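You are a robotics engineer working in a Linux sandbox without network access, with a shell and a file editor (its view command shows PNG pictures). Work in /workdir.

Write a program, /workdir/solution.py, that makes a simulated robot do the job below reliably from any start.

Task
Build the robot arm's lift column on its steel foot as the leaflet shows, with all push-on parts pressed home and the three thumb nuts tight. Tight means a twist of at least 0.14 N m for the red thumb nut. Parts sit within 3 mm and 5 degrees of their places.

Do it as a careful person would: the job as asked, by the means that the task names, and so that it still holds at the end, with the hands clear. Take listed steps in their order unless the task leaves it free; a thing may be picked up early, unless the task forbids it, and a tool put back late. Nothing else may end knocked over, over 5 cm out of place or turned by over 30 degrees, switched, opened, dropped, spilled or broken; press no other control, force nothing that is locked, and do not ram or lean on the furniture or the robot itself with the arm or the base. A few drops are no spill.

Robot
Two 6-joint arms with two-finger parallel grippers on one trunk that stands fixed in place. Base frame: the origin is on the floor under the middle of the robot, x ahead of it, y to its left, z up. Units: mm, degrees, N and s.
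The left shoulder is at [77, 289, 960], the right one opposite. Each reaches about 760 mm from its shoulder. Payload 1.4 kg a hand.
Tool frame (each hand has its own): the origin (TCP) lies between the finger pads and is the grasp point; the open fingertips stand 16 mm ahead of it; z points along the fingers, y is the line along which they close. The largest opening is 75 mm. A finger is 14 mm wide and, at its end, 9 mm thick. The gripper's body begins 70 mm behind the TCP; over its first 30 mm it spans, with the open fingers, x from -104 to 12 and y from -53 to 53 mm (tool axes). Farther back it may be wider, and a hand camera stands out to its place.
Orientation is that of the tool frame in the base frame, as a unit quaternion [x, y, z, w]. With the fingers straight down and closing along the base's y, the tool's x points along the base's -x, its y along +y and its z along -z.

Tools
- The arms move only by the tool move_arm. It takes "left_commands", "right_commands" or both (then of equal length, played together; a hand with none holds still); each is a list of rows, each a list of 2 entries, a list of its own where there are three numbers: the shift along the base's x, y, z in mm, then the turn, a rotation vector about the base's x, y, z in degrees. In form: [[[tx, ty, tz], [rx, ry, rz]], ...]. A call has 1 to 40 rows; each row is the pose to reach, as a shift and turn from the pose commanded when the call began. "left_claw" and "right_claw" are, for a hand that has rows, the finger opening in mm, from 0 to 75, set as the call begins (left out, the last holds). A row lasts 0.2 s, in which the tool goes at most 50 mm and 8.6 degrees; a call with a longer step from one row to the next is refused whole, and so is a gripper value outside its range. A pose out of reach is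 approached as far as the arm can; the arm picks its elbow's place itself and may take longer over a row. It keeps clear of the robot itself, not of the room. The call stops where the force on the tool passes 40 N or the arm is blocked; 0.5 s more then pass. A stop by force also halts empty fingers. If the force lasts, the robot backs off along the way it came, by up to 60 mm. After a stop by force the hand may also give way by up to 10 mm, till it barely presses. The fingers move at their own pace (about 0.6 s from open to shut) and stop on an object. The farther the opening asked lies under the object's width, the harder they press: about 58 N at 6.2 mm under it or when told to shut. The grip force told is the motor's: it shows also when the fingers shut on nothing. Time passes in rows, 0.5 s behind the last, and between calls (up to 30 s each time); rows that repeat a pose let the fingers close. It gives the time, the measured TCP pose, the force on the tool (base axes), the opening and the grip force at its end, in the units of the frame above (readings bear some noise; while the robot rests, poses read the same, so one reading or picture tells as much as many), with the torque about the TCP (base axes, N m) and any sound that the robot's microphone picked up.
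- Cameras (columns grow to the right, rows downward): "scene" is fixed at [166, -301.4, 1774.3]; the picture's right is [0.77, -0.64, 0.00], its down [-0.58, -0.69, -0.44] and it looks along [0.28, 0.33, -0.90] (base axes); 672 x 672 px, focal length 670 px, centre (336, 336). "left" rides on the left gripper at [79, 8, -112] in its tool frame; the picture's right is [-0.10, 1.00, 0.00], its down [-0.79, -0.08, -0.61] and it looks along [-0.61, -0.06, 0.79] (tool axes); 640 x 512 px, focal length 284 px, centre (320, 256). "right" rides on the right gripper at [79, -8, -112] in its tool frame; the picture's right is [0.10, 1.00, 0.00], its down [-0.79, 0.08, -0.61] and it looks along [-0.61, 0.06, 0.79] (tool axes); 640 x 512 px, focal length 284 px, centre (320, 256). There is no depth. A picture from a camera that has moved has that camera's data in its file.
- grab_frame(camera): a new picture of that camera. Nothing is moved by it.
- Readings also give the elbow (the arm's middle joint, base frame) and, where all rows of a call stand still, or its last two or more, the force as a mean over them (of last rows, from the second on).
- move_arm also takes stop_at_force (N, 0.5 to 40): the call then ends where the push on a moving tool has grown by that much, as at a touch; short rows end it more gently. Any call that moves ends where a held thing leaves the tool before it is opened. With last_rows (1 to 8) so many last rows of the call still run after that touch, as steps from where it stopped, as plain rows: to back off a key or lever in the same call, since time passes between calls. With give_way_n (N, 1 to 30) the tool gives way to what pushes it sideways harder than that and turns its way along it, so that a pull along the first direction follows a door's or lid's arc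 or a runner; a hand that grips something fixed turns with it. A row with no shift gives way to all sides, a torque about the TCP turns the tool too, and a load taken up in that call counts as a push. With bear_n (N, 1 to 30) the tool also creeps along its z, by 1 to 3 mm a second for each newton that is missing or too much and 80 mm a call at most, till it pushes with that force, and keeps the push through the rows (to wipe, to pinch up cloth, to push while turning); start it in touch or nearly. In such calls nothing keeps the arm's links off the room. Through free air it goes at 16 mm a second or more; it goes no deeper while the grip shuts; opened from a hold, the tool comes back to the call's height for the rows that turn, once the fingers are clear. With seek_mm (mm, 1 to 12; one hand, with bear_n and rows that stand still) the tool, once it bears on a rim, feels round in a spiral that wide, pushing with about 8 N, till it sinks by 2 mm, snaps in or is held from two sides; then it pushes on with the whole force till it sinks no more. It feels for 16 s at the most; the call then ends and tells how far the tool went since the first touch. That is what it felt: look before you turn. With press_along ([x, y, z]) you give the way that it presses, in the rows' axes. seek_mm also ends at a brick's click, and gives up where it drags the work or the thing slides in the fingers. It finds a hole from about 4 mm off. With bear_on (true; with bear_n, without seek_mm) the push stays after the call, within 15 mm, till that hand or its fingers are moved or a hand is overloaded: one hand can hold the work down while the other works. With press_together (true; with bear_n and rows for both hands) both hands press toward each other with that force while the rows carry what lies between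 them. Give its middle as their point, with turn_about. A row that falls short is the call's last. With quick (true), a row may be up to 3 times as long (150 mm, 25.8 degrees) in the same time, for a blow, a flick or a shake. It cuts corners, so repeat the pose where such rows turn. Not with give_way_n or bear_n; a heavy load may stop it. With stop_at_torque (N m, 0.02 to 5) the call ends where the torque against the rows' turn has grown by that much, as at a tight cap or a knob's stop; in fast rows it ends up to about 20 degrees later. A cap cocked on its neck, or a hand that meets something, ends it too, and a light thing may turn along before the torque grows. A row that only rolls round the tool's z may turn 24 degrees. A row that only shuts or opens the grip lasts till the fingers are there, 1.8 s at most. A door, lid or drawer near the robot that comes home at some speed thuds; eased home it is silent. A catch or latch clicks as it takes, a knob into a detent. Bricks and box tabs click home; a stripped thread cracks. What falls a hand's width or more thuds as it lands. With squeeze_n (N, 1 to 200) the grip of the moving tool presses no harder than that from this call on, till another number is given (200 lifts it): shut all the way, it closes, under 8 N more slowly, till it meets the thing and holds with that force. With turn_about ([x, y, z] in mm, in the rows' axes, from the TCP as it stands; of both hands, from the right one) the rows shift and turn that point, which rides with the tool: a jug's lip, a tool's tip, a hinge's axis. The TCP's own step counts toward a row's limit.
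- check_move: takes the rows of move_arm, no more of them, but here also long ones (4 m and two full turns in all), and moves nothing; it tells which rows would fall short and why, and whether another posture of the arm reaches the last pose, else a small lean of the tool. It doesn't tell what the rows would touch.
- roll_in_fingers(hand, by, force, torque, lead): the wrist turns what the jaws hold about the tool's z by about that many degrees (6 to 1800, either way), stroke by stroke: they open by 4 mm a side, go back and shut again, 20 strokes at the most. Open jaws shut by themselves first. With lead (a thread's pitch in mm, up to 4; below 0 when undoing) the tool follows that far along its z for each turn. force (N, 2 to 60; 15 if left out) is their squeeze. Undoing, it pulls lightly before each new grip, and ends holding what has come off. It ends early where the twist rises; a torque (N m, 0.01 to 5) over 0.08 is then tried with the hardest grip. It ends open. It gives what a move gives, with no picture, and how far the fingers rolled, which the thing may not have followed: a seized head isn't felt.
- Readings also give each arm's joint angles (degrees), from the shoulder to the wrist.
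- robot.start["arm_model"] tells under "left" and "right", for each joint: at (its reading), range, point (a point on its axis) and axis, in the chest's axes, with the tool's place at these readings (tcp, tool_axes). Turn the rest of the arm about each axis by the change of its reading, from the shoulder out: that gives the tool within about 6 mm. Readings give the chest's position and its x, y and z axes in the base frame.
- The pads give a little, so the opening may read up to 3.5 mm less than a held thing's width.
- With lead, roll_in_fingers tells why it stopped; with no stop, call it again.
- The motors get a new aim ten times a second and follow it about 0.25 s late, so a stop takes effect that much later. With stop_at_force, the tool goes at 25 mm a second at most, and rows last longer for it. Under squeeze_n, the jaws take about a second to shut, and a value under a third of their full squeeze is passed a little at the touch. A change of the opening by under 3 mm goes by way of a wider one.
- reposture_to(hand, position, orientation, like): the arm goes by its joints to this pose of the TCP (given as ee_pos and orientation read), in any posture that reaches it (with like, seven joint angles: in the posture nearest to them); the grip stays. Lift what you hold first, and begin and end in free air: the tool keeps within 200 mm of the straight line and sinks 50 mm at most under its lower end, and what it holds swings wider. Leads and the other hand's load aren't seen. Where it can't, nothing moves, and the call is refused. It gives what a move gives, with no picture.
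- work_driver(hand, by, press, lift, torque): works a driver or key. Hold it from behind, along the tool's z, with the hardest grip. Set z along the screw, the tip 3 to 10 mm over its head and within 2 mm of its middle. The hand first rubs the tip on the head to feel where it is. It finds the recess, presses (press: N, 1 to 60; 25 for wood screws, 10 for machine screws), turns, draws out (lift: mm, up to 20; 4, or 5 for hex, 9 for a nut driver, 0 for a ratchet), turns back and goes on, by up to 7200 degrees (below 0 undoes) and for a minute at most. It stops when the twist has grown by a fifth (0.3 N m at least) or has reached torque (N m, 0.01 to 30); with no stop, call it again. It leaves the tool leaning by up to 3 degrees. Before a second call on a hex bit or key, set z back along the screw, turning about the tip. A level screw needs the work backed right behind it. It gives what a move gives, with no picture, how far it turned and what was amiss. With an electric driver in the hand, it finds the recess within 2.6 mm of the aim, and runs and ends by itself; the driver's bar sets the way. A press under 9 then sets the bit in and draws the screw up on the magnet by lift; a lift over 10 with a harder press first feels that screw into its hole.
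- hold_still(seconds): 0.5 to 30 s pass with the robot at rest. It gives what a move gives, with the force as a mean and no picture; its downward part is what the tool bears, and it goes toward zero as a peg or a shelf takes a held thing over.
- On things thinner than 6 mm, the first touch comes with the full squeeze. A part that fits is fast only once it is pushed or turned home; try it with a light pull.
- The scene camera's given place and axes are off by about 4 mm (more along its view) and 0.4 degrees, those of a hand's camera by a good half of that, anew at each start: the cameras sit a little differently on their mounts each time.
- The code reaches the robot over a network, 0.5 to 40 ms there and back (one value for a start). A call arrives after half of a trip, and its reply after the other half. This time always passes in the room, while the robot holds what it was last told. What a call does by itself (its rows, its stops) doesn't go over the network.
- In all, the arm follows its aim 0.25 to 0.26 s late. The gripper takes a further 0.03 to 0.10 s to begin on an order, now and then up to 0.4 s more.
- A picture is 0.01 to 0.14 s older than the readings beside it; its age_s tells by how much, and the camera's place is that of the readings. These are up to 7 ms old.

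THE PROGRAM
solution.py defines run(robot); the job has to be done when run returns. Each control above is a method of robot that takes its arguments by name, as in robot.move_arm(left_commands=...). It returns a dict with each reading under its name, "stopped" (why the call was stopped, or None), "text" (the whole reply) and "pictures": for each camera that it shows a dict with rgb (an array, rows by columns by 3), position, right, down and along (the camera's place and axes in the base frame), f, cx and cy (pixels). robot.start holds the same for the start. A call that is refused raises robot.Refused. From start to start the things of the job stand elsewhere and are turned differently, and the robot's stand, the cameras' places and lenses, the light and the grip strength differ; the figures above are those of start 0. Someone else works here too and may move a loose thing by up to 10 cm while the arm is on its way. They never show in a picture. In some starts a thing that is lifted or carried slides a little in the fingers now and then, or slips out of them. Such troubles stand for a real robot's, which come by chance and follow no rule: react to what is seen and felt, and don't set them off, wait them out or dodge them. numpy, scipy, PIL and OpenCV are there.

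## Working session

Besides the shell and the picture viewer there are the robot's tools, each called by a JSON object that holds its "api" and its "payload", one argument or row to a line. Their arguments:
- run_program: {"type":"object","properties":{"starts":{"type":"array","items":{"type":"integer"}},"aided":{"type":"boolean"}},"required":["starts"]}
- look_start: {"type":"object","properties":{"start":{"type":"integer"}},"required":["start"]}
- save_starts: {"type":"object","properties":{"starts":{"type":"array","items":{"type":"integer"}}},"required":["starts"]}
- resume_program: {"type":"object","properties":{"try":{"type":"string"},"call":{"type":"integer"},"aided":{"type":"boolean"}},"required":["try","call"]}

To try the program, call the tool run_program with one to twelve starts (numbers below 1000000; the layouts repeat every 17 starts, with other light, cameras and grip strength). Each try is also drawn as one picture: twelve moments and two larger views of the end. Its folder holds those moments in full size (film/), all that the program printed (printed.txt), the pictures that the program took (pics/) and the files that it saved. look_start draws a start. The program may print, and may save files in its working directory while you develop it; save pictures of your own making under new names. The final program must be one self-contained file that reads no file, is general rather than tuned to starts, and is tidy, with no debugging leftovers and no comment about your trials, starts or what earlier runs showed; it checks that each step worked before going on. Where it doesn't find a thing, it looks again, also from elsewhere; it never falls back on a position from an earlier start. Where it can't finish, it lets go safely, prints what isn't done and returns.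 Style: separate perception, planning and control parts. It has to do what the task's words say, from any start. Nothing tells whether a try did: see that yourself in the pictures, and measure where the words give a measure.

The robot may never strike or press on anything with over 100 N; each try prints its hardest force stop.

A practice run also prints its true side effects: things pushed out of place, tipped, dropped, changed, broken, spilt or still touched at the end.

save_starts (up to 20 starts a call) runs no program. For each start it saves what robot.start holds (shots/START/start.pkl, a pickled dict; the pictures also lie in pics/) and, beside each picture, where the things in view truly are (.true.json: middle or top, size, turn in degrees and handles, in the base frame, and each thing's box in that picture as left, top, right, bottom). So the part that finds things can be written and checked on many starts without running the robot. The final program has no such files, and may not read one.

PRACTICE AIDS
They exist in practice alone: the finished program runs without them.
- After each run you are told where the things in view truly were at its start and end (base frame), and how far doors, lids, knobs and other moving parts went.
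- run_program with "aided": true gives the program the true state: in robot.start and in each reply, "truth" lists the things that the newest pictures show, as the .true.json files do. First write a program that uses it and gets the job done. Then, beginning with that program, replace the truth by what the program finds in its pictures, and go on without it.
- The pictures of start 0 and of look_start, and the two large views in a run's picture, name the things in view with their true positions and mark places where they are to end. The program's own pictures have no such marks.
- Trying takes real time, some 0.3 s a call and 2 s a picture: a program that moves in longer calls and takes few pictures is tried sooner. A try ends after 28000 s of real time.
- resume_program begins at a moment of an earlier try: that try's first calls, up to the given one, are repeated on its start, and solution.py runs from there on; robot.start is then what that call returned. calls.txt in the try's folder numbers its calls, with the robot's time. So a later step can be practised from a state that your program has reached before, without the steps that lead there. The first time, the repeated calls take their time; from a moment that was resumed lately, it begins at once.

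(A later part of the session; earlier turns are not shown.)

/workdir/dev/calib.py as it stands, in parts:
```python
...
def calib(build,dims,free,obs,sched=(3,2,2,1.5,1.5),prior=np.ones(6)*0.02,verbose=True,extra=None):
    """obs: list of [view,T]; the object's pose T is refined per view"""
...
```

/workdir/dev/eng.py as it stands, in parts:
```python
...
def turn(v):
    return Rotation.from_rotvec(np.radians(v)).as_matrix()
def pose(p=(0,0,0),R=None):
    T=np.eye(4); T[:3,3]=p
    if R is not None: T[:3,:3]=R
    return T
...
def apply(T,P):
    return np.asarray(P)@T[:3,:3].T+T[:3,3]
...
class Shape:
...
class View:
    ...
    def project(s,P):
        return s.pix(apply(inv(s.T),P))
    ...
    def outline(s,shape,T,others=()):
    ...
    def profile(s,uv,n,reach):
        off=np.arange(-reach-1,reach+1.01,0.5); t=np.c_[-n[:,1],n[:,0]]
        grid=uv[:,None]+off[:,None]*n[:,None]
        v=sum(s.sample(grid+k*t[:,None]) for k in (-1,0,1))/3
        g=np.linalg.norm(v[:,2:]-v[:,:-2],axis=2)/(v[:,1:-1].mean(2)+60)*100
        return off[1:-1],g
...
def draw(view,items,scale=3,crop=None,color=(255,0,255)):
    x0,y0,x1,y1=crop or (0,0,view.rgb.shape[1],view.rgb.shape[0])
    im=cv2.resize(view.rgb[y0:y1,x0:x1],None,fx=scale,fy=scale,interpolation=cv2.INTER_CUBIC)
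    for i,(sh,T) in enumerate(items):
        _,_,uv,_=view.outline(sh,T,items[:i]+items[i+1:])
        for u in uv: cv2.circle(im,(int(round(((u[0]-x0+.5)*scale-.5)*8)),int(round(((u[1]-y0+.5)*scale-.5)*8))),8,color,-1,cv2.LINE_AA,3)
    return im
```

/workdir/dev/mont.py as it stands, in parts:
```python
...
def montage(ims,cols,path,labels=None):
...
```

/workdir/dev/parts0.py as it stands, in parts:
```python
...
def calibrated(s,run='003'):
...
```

View /workdir/tmp/a.png

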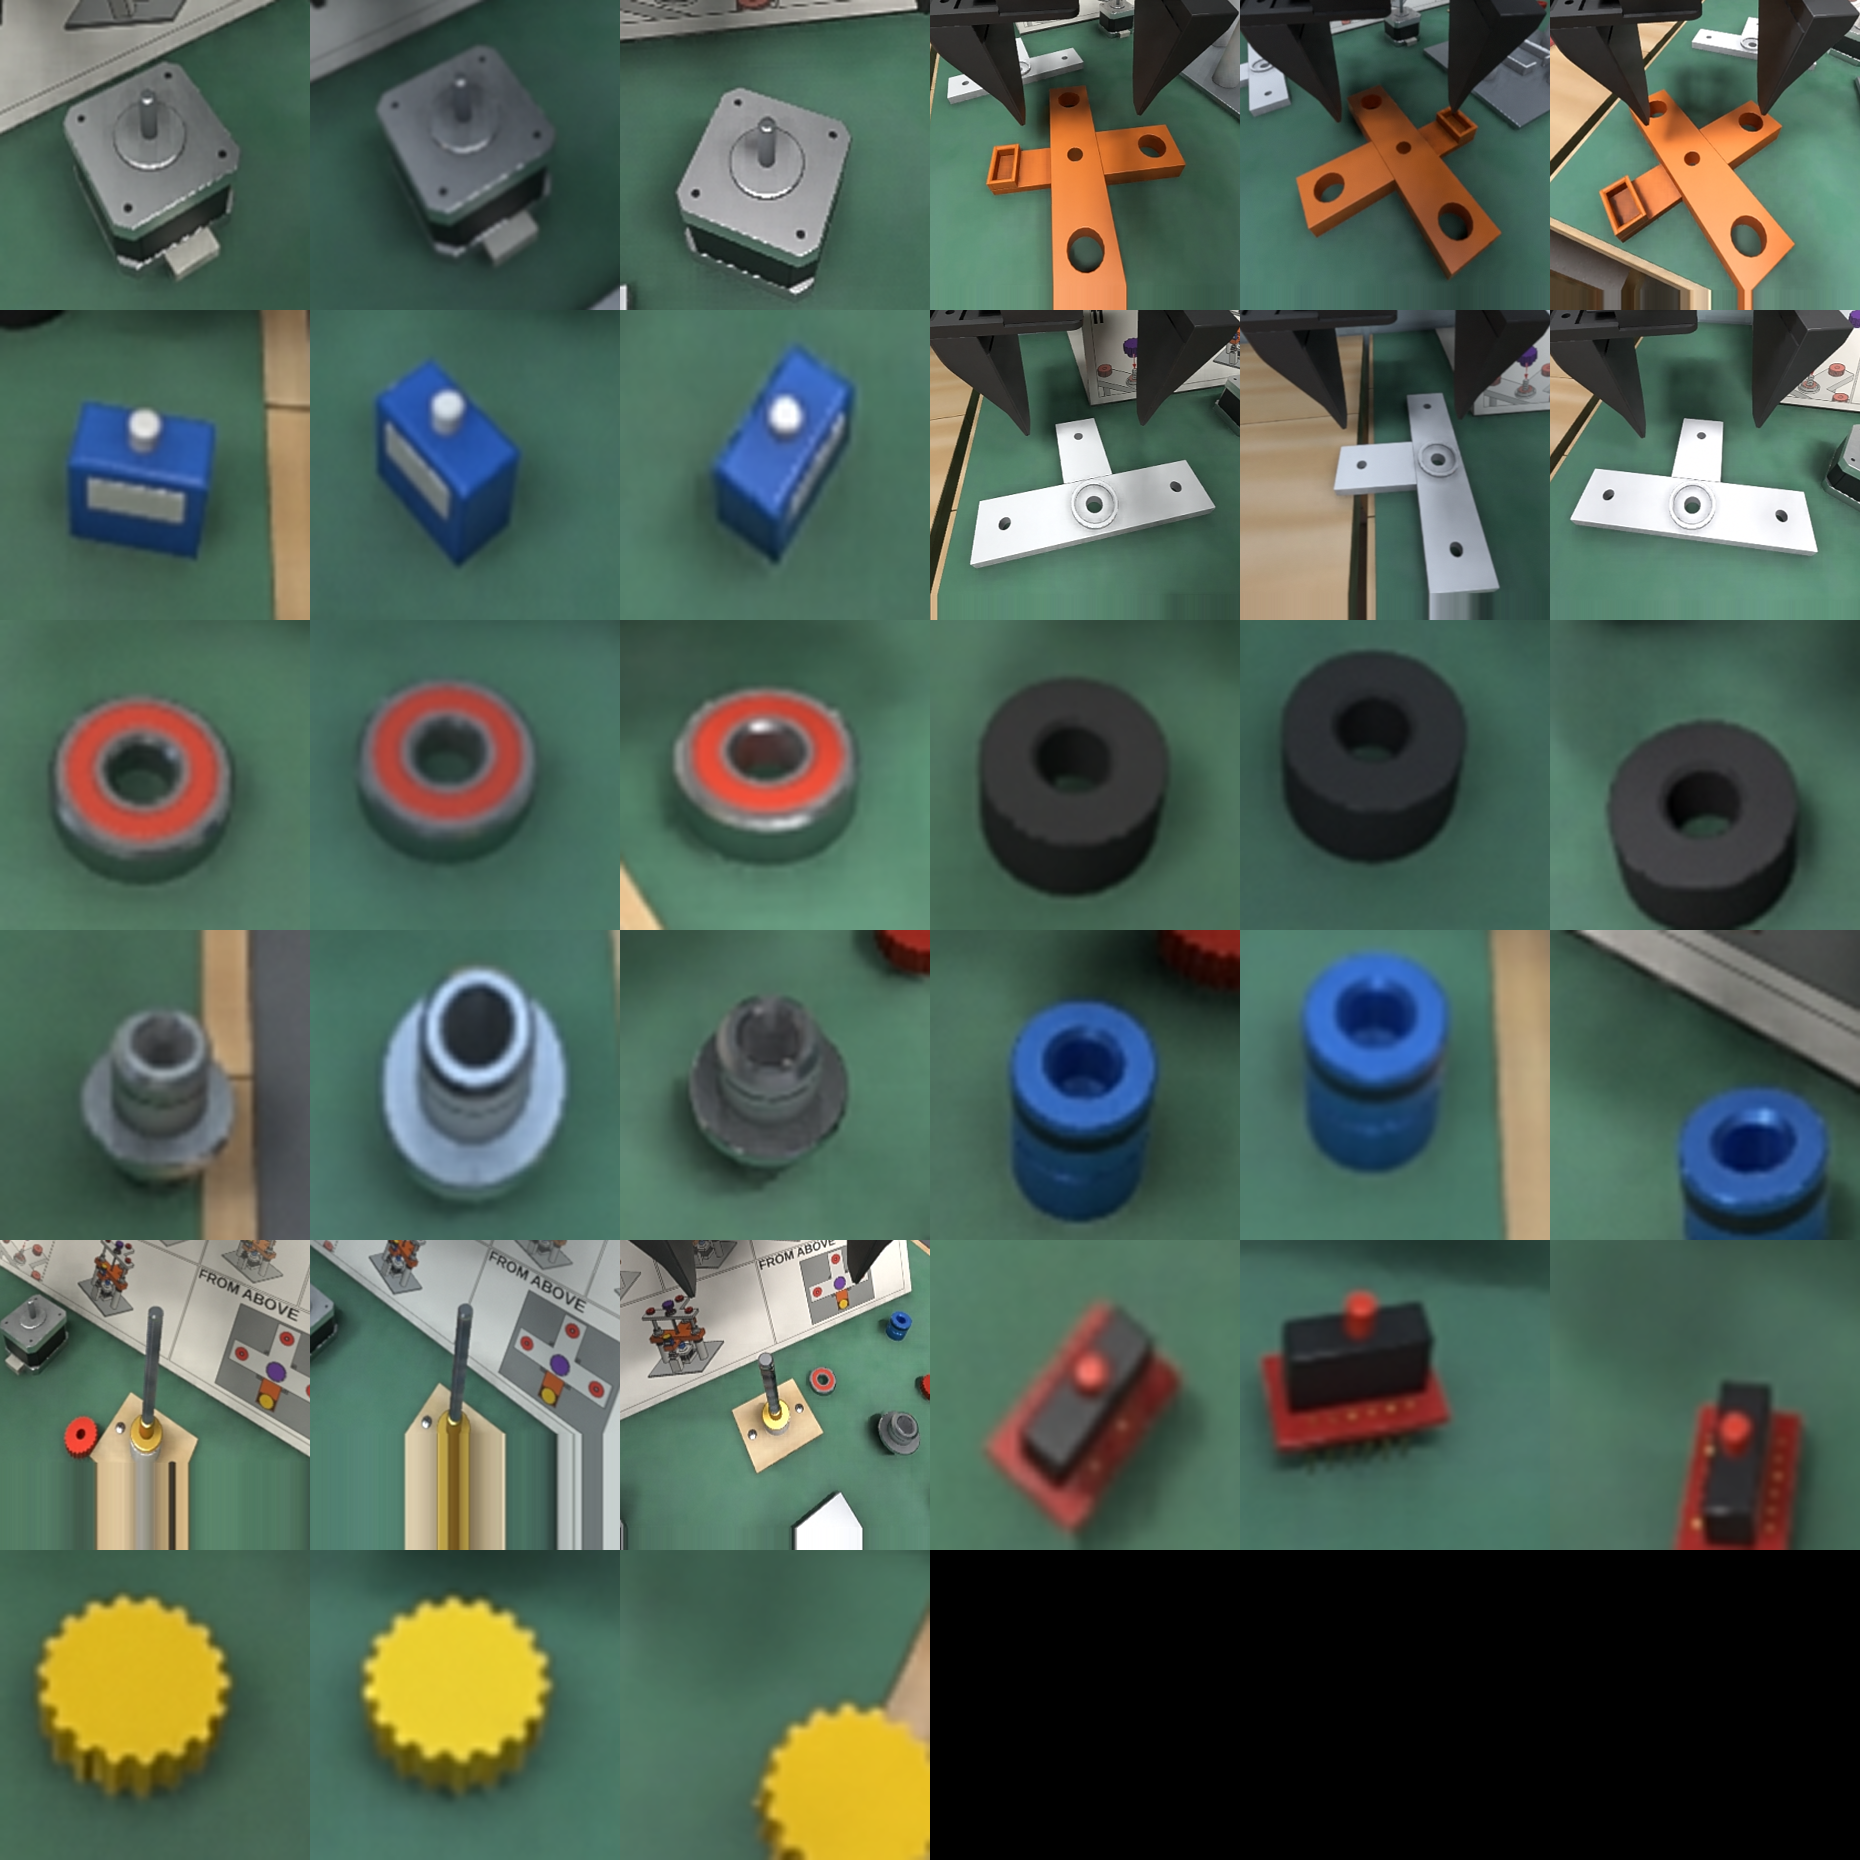

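```bash
cd /workdir/dev; cat > parts1.py <<'E'
from parts0 import *
def O(d): return type('o',(),d)
def octa(a,c,z0,z1): return (np.array([[a,-c],[a,c],[c,a],[-c,a],[-a,c],[-a,-c],[-c,-a],[c,-a]],float),z0,z1)
def motor(d,like=None):
    g=O(d); return Shape([(0,0,g.br,g.h,g.bh),(0,0,g.sr,g.bh,g.top)],[octa(g.a,g.c,0,g.h),box(-g.cw,g.cw,g.cy,-g.a,g.c0,g.c1)],rings=[(i*g.s,j*g.s,1.5,g.h) for i in(-1,1) for j in(-1,1)],like=like)
def carriage(d,like=None):
    g=O(d); return Shape([],[box(-g.L,g.L,-g.w,g.w,0,g.h),box(-g.w2,g.w2,g.w,g.L2,0,g.h),box(-g.fw,g.fw,g.fy,-g.w,0,g.fh),
        box(-g.pw,g.pw,g.p0,g.p0+g.t,g.fh,g.ph),box(-g.pw,g.pw,g.p1-g.t,g.p1,g.fh,g.ph),box(-g.pw,-g.pw+g.t,g.p0,g.p1,g.fh,g.ph),box(g.pw-g.t,g.pw,g.p0,g.p1,g.fh,g.ph)],
        rings=[(g.r,0,g.hr,g.h),(-g.r,0,g.hr,g.h),(0,g.r,g.hr,g.h),(0,0,g.cr,g.h)],like=like)
def plate(d,like=None):
    g=O(d); return Shape([(0,0,g.ro,g.h,g.top)],[box(-g.L,g.L,-g.w,g.w,0,g.h),box(-g.w2,g.w2,g.w,g.L2,0,g.h)],rings=[(g.r,0,g.hr,g.h),(-g.r,0,g.hr,g.h),(0,g.r,g.hr,g.h),(0,0,g.ri,g.top)],like=like)
def servo(d,like=None):
    g=O(d); return Shape([(0,0,g.r,g.h,g.top)],[box(-g.a,g.a,-g.b,g.b,0,g.h)],like=like)
def switch(d,like=None):
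    g=O(d); return Shape([(0,0,g.r,g.h,g.top)],[box(-g.a,g.a,-g.b,g.b,g.z0,g.z1),box(-g.c,g.c,-g.e,g.e,g.z1,g.h)],like=like)
def ring(d,like=None):
    g=O(d); return Shape([(0,0,g.r,0,g.h)],rings=[(0,0,v,g.h) for k,v in d.items() if k[0]=='i'],like=like,step=1)
def bush(d,like=None):
    g=O(d); return Shape([(0,0,g.r0,0,g.z0),(0,0,g.r,g.z0,g.z1),(0,0,g.r1,g.z1,g.h)],rings=[(0,0,g.i,g.h)],like=like,step=1)
M={'stepper motor':(motor,dict(a=21,c=16.5,h=38,br=11,bh=40,sr=2.5,top=60,cw=8,cy=-28,c0=2,c1=8,s=15.5),('a',),3.5),
'orange carriage':(carriage,dict(L=76,w=18,h=18,w2=18,L2=76,fw=14,fy=-62,fh=8,pw=14,p0=-61,p1=-43,t=2,ph=16,r=58,hr=10,cr=6),('r',),-7),
'white top plate':(plate,dict(L=76,w=18,h=8,w2=18,L2=76,r=58,hr=3.5,ro=15,ri=12,top=14),('r',),-29),
'blue micro servo':(servo,dict(a=11.5,b=6,h=26,r=2.4,top=32),('a',),0),
'limit switch module':(switch,dict(a=12,b=7.5,z0=8,z1=9.6,c=10,e=3.2,h=21,r=2,top=26),('a','z0'),0),
'red-sealed ball bearing':(ring,dict(r=12,h=8,i1=10.7,i2=6,i3=4.5),('r',),0),
'black bump stop':(ring,dict(r=14,h=16,i=5.7),('r',),0),
'blue shaft coupler':(ring,dict(r=9.5,h=25,i=5.2),('r',),0),
'yellow pinion':(ring,dict(r=11.5,h=14),('r',),0),
'flanged rod bearing':(bush,dict(r0=9.5,z0=16,r=15,z1=19,r1=9,h=36,i=6),('r',),0)}
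if __name__=='__main__':
  ims=[]; VV={s:calibrated(s)[1] for s in (1,4,13)}
  for name,(build,d,fixed,oy) in M.items():
    obs=[]; sh=build(d)
    for s in (1,4,13):
        for v in VV[s]:
            if v.tag!=name: continue
            c=min([t for t in v.truth if t['name']==name],key=lambda t:np.linalg.norm(v.project(np.array(t['centre']))-[320,150]))
            T=pose([*c['centre'][:2],742],turn([0,0,c.get('yaw',0)]))@pose([0,oy,0])
            best=None
            _,P,uv,n=v.outline(sh,T); 
            for dx in np.arange(-14,14.1,1):
              for dy in np.arange(-14,14.1,1):
                T2=pose([dx,dy,0])@T; u=v.project(apply(T2,P)); sc=np.minimum(v.profile(u,n,0.5)[1].max(1),20).mean()
                if best is None or sc>best[0]: best=(sc,T2)
            obs.append([v,best[1]])
    print(name)
    calib(build,d,[],obs,sched=(3,3,2,2),prior=np.array([.02,.02,1,30,30,.02]),verbose=False)
    for it in range(3): d=calib(build,d,[k for k in d if k not in fixed],obs,prior=np.array([.02,.02,1,30,30,.02]),verbose=it==2)
    for v,T in obs:
        _,_,uv,_=v.outline(build(d),T); c=(uv.min(0)+uv.max(0))/2; r=int((uv.max(0)-uv.min(0)).max()*.6)+3
        x0,y0=int(max(c[0]-r,0)),int(max(c[1]-r,0))
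        im=draw(v,[(build(d),T)],max(1,round(310/(2*r))),(x0,y0,x0+2*r,y0+2*r)); ims.append(cv2.resize(im,None,fx=310/max(im.shape),fy=310/max(im.shape))[::-1,::-1][:310,:310])
  montage(ims,6,'../tmp/a.png')
E
python parts1.py; python - <<'E'
import json,glob
for s in range(17):
    t=json.load(open(f'/workdir/shots/{s}/pics/000_scene.true.json'))
    t=t if isinstance(t,list) else t.get('things',t)
    print(s,[x['foot_top_z'] for x in t if x['name']=='column foot'],end=' ')
E
```

```text
stepper motor
0 [[742.0, 934.0]] 1 [[742.0, 934.0]] 2 [[742.0, 934.0]] 3 [[742.0, 934.0]] 4 [[742.0, 934.0]] 5 [[742.0, 934.0]] 6 [[742.0, 934.0]] 7 [[742.0, 934.0]] 8 [[742.0, 934.0]] 9 [[742.0, 934.0]] 10 [[742.0, 934.0]] 11 [[742.0, 934.0]] 12 [[742.0, 934.0]] 13 [[742.0, 934.0]] 14 [[742.0, 934.0]] 15 [[742.0, 934.0]] 16 [[742.0, 934.0]] Traceback (most recent call last):
  File "/workdir/dev/parts1.py", line 47, in <module>
    calib(build,d,[],obs,sched=(3,3,2,2),prior=np.array([.02,.02,1,30,30,.02]),verbose=False)
    ~~~~~^^^^^^^^^^^^^^^^^^^^^^^^^^^^^^^^^^^^^^^^^^^^^^^^^^^^^^^^^^^^^^^^^^^^^^^^^^^^^^^^^^^^
  File "/workdir/dev/calib.py", line 11, in calib
    K=np.stack([((a.edges(eye)[0][idx]-P)*j).sum(1)/0.01 for a in alts],1)
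    raise ValueError('need at least one array to stack')
ValueError: need at least one array to stack
```

View /workdir/tmp/a.png

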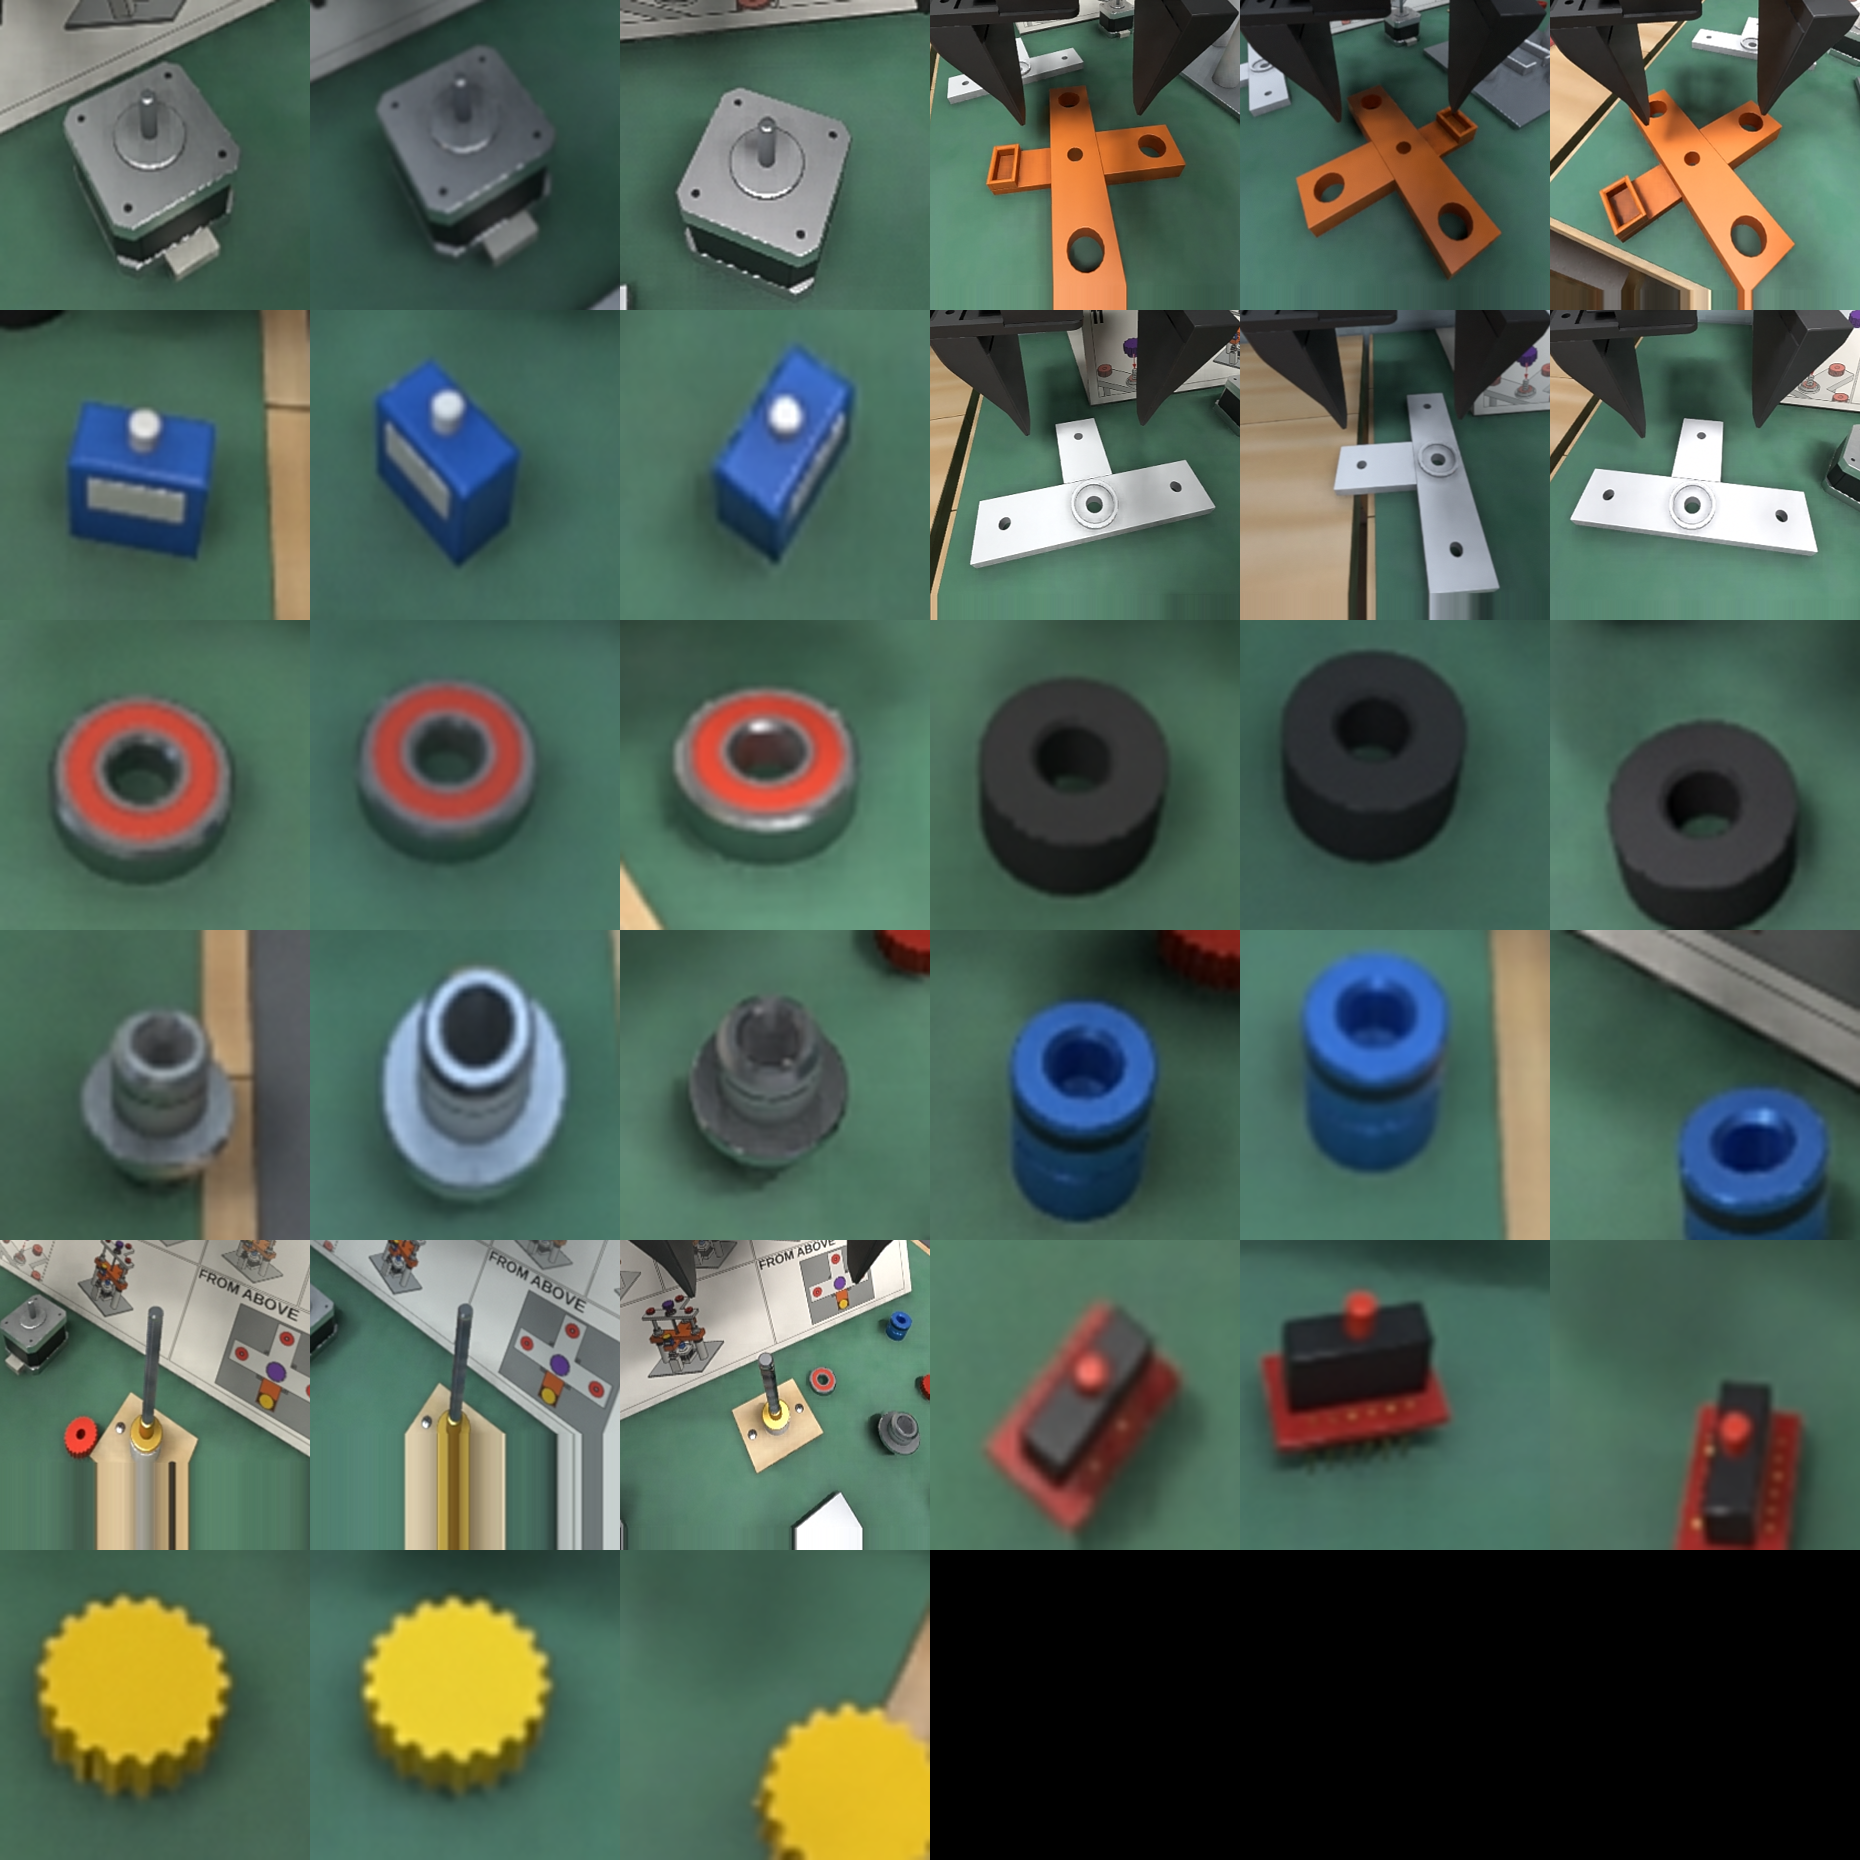

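```bash
cd /workdir/dev; sed -i 's/K=np.stack(\[((a.edges(eye)\[0\]\[idx\]-P)\*j).sum(1)\/0.01 for a in alts\],1)/K=np.array([((a.edges(eye)[0][idx]-P)*j).sum(1)\/0.01 for a in alts]).reshape(len(alts),len(P)).T/' calib.py; python parts1.py
```

```text
stepper motor
{'a': 21.0, 'c': 16.79, 'h': 32.82, 'br': 10.24, 'bh': 34.24, 'sr': 2.18, 'top': 55.56, 'cw': 7.92, 'cy': -28.13, 'c0': -4.43, 'c1': 1.94, 's': 15.53} q 0.652
orange carriage
{'L': 75.94, 'w': 18.02, 'h': 16.8, 'w2': 18.04, 'L2': 76.01, 'fw': 14.97, 'fy': -61.01, 'fh': 6.74, 'pw': 14.95, 'p0': -61.46, 'p1': -42.49, 't': 2.88, 'ph': 16.55, 'r': 58.0, 'hr': 9.97, 'cr': 5.52} q 0.855
white top plate
{'L': 76.01, 'w': 18.01, 'h': 9.22, 'w2': 18.14, 'L2': 76.17, 'r': 58.0, 'hr': 3.52, 'ro': 15.12, 'ri': 12.79, 'top': 11.7} q 0.874
blue micro servo
{'a': 11.5, 'b': 5.96, 'h': 25.22, 'r': 2.47, 'top': 31.2} q 0.839
limit switch module
{'a': 12.0, 'b': 7.71, 'z0': 8.0, 'z1': 8.18, 'c': 9.69, 'e': 3.44, 'h': 19.65, 'r': 1.87, 'top': 24.7} q 0.881
red-sealed ball bearing
{'r': 12.0, 'h': 8.52, 'i1': 10.27, 'i2': 6.35, 'i3': 4.95} q 0.794
black bump stop
{'r': 14.0, 'h': 14.42, 'i': 5.42} q 0.916
blue shaft coupler
{'r': 9.5, 'h': 25.18, 'i': 5.36} q 0.673
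yellow pinion
{'r': 11.5, 'h': 7.23} q 0.579
flanged rod bearing
{'r0': 8.76, 'z0': 18.59, 'r': 15.0, 'z1': 18.59, 'r1': 9.15, 'h': 34.98, 'i': 5.66} q 0.75
```

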